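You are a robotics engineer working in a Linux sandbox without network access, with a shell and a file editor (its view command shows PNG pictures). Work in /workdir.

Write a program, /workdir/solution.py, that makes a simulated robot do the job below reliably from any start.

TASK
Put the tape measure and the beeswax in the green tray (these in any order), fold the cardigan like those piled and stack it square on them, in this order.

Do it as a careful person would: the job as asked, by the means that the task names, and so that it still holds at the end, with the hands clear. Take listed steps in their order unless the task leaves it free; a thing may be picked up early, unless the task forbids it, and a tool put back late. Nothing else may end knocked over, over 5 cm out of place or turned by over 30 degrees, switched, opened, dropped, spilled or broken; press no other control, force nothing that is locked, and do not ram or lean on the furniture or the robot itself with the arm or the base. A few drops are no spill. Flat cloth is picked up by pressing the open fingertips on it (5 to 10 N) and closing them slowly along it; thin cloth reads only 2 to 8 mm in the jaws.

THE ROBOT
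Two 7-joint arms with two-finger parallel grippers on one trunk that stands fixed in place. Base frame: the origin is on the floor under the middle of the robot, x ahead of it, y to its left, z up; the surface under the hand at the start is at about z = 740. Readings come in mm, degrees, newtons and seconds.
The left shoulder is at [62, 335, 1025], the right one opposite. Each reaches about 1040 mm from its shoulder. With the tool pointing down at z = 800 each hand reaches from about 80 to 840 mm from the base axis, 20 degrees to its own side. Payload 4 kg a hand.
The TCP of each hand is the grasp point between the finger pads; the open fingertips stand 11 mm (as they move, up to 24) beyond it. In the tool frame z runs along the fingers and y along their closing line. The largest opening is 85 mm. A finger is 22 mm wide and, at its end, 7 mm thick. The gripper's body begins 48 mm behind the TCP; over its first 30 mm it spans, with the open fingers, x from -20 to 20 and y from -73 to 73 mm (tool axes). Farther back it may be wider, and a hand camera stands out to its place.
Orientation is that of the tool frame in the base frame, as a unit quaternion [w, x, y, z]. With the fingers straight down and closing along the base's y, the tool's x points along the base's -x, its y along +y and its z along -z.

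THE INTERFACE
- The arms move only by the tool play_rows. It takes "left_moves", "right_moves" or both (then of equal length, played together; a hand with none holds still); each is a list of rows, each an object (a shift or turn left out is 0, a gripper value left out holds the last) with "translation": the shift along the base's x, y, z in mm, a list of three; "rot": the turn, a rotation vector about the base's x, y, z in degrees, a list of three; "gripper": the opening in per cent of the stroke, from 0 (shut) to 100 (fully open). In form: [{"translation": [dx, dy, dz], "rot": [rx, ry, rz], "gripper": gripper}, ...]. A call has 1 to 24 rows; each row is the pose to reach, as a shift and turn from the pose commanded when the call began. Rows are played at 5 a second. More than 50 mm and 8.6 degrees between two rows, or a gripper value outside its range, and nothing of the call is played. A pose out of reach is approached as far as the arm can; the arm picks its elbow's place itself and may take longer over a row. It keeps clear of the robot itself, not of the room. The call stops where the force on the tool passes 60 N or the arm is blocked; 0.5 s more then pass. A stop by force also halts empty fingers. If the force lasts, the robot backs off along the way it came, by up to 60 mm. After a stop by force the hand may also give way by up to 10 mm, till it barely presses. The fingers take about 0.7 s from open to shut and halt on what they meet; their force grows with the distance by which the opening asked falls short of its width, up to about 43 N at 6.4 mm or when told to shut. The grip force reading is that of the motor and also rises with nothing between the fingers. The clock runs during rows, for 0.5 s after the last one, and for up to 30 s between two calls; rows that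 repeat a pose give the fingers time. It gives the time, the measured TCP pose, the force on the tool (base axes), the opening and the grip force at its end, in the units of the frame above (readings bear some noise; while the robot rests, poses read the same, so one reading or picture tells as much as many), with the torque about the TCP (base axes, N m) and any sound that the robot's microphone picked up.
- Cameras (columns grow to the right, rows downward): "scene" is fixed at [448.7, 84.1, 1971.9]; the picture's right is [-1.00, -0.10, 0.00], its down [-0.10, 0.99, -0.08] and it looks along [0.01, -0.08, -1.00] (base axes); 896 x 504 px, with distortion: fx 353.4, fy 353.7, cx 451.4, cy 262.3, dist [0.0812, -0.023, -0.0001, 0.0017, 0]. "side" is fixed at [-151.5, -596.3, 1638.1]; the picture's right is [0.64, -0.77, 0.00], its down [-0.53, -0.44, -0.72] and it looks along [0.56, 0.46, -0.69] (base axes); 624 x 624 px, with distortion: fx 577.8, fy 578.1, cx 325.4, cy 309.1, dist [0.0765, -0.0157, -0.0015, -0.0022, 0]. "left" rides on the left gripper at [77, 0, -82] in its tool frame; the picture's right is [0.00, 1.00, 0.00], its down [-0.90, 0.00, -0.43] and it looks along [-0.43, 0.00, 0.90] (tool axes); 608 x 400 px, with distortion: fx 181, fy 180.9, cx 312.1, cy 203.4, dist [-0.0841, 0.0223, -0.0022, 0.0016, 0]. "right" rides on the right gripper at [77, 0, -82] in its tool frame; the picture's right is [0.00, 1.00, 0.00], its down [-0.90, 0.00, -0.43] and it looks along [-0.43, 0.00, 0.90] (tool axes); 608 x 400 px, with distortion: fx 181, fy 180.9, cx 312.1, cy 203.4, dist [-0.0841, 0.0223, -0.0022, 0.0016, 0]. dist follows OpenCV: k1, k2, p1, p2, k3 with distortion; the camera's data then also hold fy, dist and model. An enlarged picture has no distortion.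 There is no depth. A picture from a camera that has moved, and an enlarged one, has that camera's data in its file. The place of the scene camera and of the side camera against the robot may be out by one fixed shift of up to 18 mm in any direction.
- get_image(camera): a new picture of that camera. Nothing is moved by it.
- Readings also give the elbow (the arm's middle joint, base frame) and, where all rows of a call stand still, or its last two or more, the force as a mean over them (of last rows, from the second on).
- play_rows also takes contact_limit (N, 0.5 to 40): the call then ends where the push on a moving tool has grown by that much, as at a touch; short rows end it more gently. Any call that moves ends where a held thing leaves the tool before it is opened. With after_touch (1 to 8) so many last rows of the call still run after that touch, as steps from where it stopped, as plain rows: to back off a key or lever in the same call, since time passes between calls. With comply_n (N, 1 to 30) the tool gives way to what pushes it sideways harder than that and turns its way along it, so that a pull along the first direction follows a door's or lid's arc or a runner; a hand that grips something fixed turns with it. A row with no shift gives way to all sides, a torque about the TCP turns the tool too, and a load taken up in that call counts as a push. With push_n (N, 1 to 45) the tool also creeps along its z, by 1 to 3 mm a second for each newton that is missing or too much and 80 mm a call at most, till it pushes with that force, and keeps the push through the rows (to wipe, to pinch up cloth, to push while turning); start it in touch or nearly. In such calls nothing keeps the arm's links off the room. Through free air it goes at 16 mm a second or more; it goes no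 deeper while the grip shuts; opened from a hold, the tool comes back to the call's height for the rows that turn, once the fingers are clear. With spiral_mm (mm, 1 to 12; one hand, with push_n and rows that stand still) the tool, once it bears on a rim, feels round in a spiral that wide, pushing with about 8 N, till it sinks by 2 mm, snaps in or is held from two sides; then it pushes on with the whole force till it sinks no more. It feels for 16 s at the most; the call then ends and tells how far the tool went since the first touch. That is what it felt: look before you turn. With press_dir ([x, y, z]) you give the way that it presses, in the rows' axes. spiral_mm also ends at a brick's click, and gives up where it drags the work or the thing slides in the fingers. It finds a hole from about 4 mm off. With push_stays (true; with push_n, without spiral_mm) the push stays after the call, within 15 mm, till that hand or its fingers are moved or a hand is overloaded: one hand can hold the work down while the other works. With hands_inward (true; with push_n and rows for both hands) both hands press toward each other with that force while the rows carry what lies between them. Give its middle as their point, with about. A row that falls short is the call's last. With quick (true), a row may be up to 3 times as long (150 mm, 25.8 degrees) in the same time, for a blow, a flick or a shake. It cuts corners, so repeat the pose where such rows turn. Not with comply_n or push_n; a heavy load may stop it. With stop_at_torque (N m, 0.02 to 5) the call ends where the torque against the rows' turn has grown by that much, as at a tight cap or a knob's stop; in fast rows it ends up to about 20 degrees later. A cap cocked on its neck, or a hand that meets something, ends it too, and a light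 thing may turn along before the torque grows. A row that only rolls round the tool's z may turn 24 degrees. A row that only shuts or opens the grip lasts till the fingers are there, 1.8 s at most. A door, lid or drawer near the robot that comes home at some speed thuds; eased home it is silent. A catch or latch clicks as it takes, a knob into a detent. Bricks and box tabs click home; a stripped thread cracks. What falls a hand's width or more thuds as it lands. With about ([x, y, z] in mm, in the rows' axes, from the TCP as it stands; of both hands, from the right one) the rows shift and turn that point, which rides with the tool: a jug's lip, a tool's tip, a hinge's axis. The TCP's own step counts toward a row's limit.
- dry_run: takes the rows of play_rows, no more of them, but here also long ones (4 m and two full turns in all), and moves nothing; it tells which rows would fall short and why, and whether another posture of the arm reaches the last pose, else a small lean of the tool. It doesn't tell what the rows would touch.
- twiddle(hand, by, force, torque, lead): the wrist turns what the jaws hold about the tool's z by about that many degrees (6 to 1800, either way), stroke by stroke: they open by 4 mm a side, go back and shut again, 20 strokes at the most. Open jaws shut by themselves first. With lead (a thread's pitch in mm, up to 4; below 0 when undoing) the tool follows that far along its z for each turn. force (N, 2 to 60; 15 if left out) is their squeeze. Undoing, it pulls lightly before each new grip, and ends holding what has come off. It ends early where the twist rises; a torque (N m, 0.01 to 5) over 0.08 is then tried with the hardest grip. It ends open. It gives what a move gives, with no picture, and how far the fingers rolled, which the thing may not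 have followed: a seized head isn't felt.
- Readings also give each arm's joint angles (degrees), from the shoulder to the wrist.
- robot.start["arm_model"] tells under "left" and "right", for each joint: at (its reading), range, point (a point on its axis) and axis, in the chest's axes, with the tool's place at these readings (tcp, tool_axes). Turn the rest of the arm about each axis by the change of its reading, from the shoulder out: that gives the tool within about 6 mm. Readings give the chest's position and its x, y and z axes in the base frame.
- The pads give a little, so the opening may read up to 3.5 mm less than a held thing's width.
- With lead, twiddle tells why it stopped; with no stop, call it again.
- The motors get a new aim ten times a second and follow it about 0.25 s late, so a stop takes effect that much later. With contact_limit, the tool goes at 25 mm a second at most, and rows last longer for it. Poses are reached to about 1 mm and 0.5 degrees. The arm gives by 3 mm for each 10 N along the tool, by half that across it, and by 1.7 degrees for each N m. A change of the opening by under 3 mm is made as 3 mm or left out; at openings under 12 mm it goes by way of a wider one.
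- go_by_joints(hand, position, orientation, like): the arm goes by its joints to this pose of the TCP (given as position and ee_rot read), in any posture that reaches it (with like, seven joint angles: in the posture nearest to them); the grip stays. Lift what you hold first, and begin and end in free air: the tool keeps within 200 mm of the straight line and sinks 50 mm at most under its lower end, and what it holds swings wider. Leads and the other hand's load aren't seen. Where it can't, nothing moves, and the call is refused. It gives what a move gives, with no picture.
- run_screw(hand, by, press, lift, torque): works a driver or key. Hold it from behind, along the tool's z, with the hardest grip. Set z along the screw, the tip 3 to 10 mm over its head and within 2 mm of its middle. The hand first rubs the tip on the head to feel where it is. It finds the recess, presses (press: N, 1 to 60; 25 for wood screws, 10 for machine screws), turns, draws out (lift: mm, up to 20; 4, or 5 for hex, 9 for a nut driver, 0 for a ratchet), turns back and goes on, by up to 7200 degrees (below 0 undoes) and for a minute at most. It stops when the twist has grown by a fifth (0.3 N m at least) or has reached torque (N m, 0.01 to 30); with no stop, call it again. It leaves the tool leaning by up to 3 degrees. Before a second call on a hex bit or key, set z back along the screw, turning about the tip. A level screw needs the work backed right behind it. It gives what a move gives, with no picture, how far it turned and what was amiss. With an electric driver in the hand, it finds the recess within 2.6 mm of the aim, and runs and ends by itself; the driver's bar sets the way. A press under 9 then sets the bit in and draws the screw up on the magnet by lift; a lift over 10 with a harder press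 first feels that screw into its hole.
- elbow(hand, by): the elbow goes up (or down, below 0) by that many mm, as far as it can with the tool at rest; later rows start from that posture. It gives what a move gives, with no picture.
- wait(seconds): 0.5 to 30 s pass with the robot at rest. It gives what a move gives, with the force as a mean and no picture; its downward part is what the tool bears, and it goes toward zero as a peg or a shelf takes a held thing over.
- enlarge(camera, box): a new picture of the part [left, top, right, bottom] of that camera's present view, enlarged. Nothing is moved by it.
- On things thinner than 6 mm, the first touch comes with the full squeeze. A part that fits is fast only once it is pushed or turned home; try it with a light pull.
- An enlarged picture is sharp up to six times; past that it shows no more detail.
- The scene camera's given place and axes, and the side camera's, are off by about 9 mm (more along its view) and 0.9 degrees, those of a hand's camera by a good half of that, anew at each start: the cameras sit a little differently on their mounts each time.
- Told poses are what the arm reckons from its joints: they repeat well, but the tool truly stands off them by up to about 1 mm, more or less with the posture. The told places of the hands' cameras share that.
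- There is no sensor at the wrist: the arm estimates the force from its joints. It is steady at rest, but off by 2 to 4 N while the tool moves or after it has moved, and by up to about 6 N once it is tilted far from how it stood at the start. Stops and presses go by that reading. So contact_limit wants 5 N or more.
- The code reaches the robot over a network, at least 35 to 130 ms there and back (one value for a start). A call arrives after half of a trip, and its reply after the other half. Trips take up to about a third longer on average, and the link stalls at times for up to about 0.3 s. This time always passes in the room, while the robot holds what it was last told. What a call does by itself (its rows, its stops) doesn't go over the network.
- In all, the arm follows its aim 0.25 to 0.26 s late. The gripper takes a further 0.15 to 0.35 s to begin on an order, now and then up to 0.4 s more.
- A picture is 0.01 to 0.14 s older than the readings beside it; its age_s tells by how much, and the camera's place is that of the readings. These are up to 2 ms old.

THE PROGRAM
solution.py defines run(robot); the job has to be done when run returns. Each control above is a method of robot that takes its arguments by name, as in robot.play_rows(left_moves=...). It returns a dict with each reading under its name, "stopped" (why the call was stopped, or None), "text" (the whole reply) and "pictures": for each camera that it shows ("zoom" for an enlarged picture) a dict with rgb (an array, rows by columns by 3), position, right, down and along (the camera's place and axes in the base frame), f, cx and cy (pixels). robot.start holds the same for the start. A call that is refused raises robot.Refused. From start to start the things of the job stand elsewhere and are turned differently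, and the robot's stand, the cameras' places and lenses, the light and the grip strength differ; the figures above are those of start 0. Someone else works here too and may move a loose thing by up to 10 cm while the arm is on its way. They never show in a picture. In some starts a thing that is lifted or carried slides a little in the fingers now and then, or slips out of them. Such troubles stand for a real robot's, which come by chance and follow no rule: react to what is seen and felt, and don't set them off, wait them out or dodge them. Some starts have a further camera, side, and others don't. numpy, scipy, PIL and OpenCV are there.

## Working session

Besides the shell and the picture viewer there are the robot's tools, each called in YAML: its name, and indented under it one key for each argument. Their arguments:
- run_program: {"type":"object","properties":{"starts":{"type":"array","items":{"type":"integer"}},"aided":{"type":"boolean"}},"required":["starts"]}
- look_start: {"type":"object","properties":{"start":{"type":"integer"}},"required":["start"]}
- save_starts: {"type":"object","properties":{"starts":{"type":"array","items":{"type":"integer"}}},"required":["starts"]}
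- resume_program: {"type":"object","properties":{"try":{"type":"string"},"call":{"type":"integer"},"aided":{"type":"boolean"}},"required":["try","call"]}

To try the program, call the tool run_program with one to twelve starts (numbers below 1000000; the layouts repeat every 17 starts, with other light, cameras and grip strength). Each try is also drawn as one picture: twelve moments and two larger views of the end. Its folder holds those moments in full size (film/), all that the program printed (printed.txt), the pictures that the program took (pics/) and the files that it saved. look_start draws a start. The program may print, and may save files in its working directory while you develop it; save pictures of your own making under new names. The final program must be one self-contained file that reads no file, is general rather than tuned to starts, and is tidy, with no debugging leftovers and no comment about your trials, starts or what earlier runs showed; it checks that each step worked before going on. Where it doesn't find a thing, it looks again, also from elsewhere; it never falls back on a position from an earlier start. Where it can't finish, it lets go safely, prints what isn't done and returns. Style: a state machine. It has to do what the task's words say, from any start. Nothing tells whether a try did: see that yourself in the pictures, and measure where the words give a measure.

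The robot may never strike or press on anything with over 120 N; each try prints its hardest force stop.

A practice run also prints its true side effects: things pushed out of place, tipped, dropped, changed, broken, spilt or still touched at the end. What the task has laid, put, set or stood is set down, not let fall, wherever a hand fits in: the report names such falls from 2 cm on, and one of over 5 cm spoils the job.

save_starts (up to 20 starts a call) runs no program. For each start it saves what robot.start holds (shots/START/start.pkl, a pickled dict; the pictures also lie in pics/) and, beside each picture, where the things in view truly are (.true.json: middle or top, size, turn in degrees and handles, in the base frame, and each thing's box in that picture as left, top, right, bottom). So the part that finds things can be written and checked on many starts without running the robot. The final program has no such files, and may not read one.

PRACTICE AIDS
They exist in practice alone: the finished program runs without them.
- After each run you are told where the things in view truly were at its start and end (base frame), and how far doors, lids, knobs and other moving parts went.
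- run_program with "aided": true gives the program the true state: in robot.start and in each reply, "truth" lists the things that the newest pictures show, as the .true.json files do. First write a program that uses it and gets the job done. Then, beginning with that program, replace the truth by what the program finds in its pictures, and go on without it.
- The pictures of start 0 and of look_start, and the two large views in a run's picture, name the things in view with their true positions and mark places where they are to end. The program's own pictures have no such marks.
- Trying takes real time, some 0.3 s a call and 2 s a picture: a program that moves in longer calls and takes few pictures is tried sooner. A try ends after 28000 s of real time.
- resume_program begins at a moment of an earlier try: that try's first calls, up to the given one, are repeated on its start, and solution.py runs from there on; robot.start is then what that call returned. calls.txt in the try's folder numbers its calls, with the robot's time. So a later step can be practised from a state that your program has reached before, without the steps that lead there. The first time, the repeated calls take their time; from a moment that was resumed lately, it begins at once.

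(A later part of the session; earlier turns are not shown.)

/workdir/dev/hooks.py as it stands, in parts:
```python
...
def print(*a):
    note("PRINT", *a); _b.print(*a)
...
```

View /workdir/tmp/a.png

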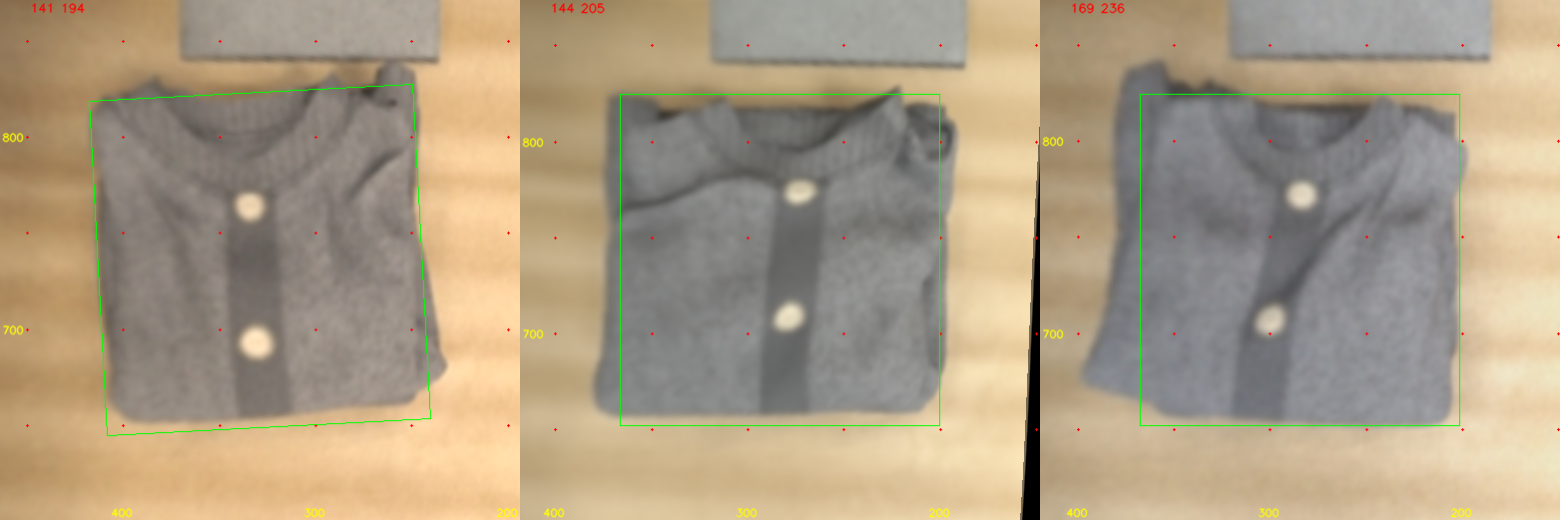

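```bash
cd /workdir && ls -l solution.py && python3 -c "import ast;s=open('solution.py').read();t=ast.parse(s);print('parses;',len(s.splitlines()),'lines; run defined:',any(isinstance(n,ast.FunctionDef) and n.name=='run' for n in t.body))" && grep -nE "^(import|from) " solution.py; echo '--- file access / truth:'; grep -nE "\bopen\(|imread|imwrite|pickle|np\.load|np\.save|truth" solution.py || echo none; echo '--- copies:'; md5sum solution.py; find . -name 'solution.py' -not -path './solution.py' -printf '%T@ %p\n' 2>/dev/null | sort -n | tail -4 | cut -d' ' -f2 | xargs -r md5sum
```

```text
-rw-r--r-- 1 agent agent 54265 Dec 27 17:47 solution.py
parses; 1079 lines; run defined: True
7:from collections import Counter, namedtuple
9:import cv2
10:import numpy as np
11:from scipy import ndimage
12:from scipy.optimize import least_squares
13:from scipy.spatial.transform import Rotation as Rot
--- file access / truth:
none
--- copies:
6f50c65f7ce49308644e69ea74dc4fda  solution.py
6f50c65f7ce49308644e69ea74dc4fda  ./runs/054_start148/solution.py
6f50c65f7ce49308644e69ea74dc4fda  ./runs/054_start159/solution.py
6f50c65f7ce49308644e69ea74dc4fda  ./runs/054_start153/solution.py
6f50c65f7ce49308644e69ea74dc4fda  ./runs/054_start169/solution.py
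```

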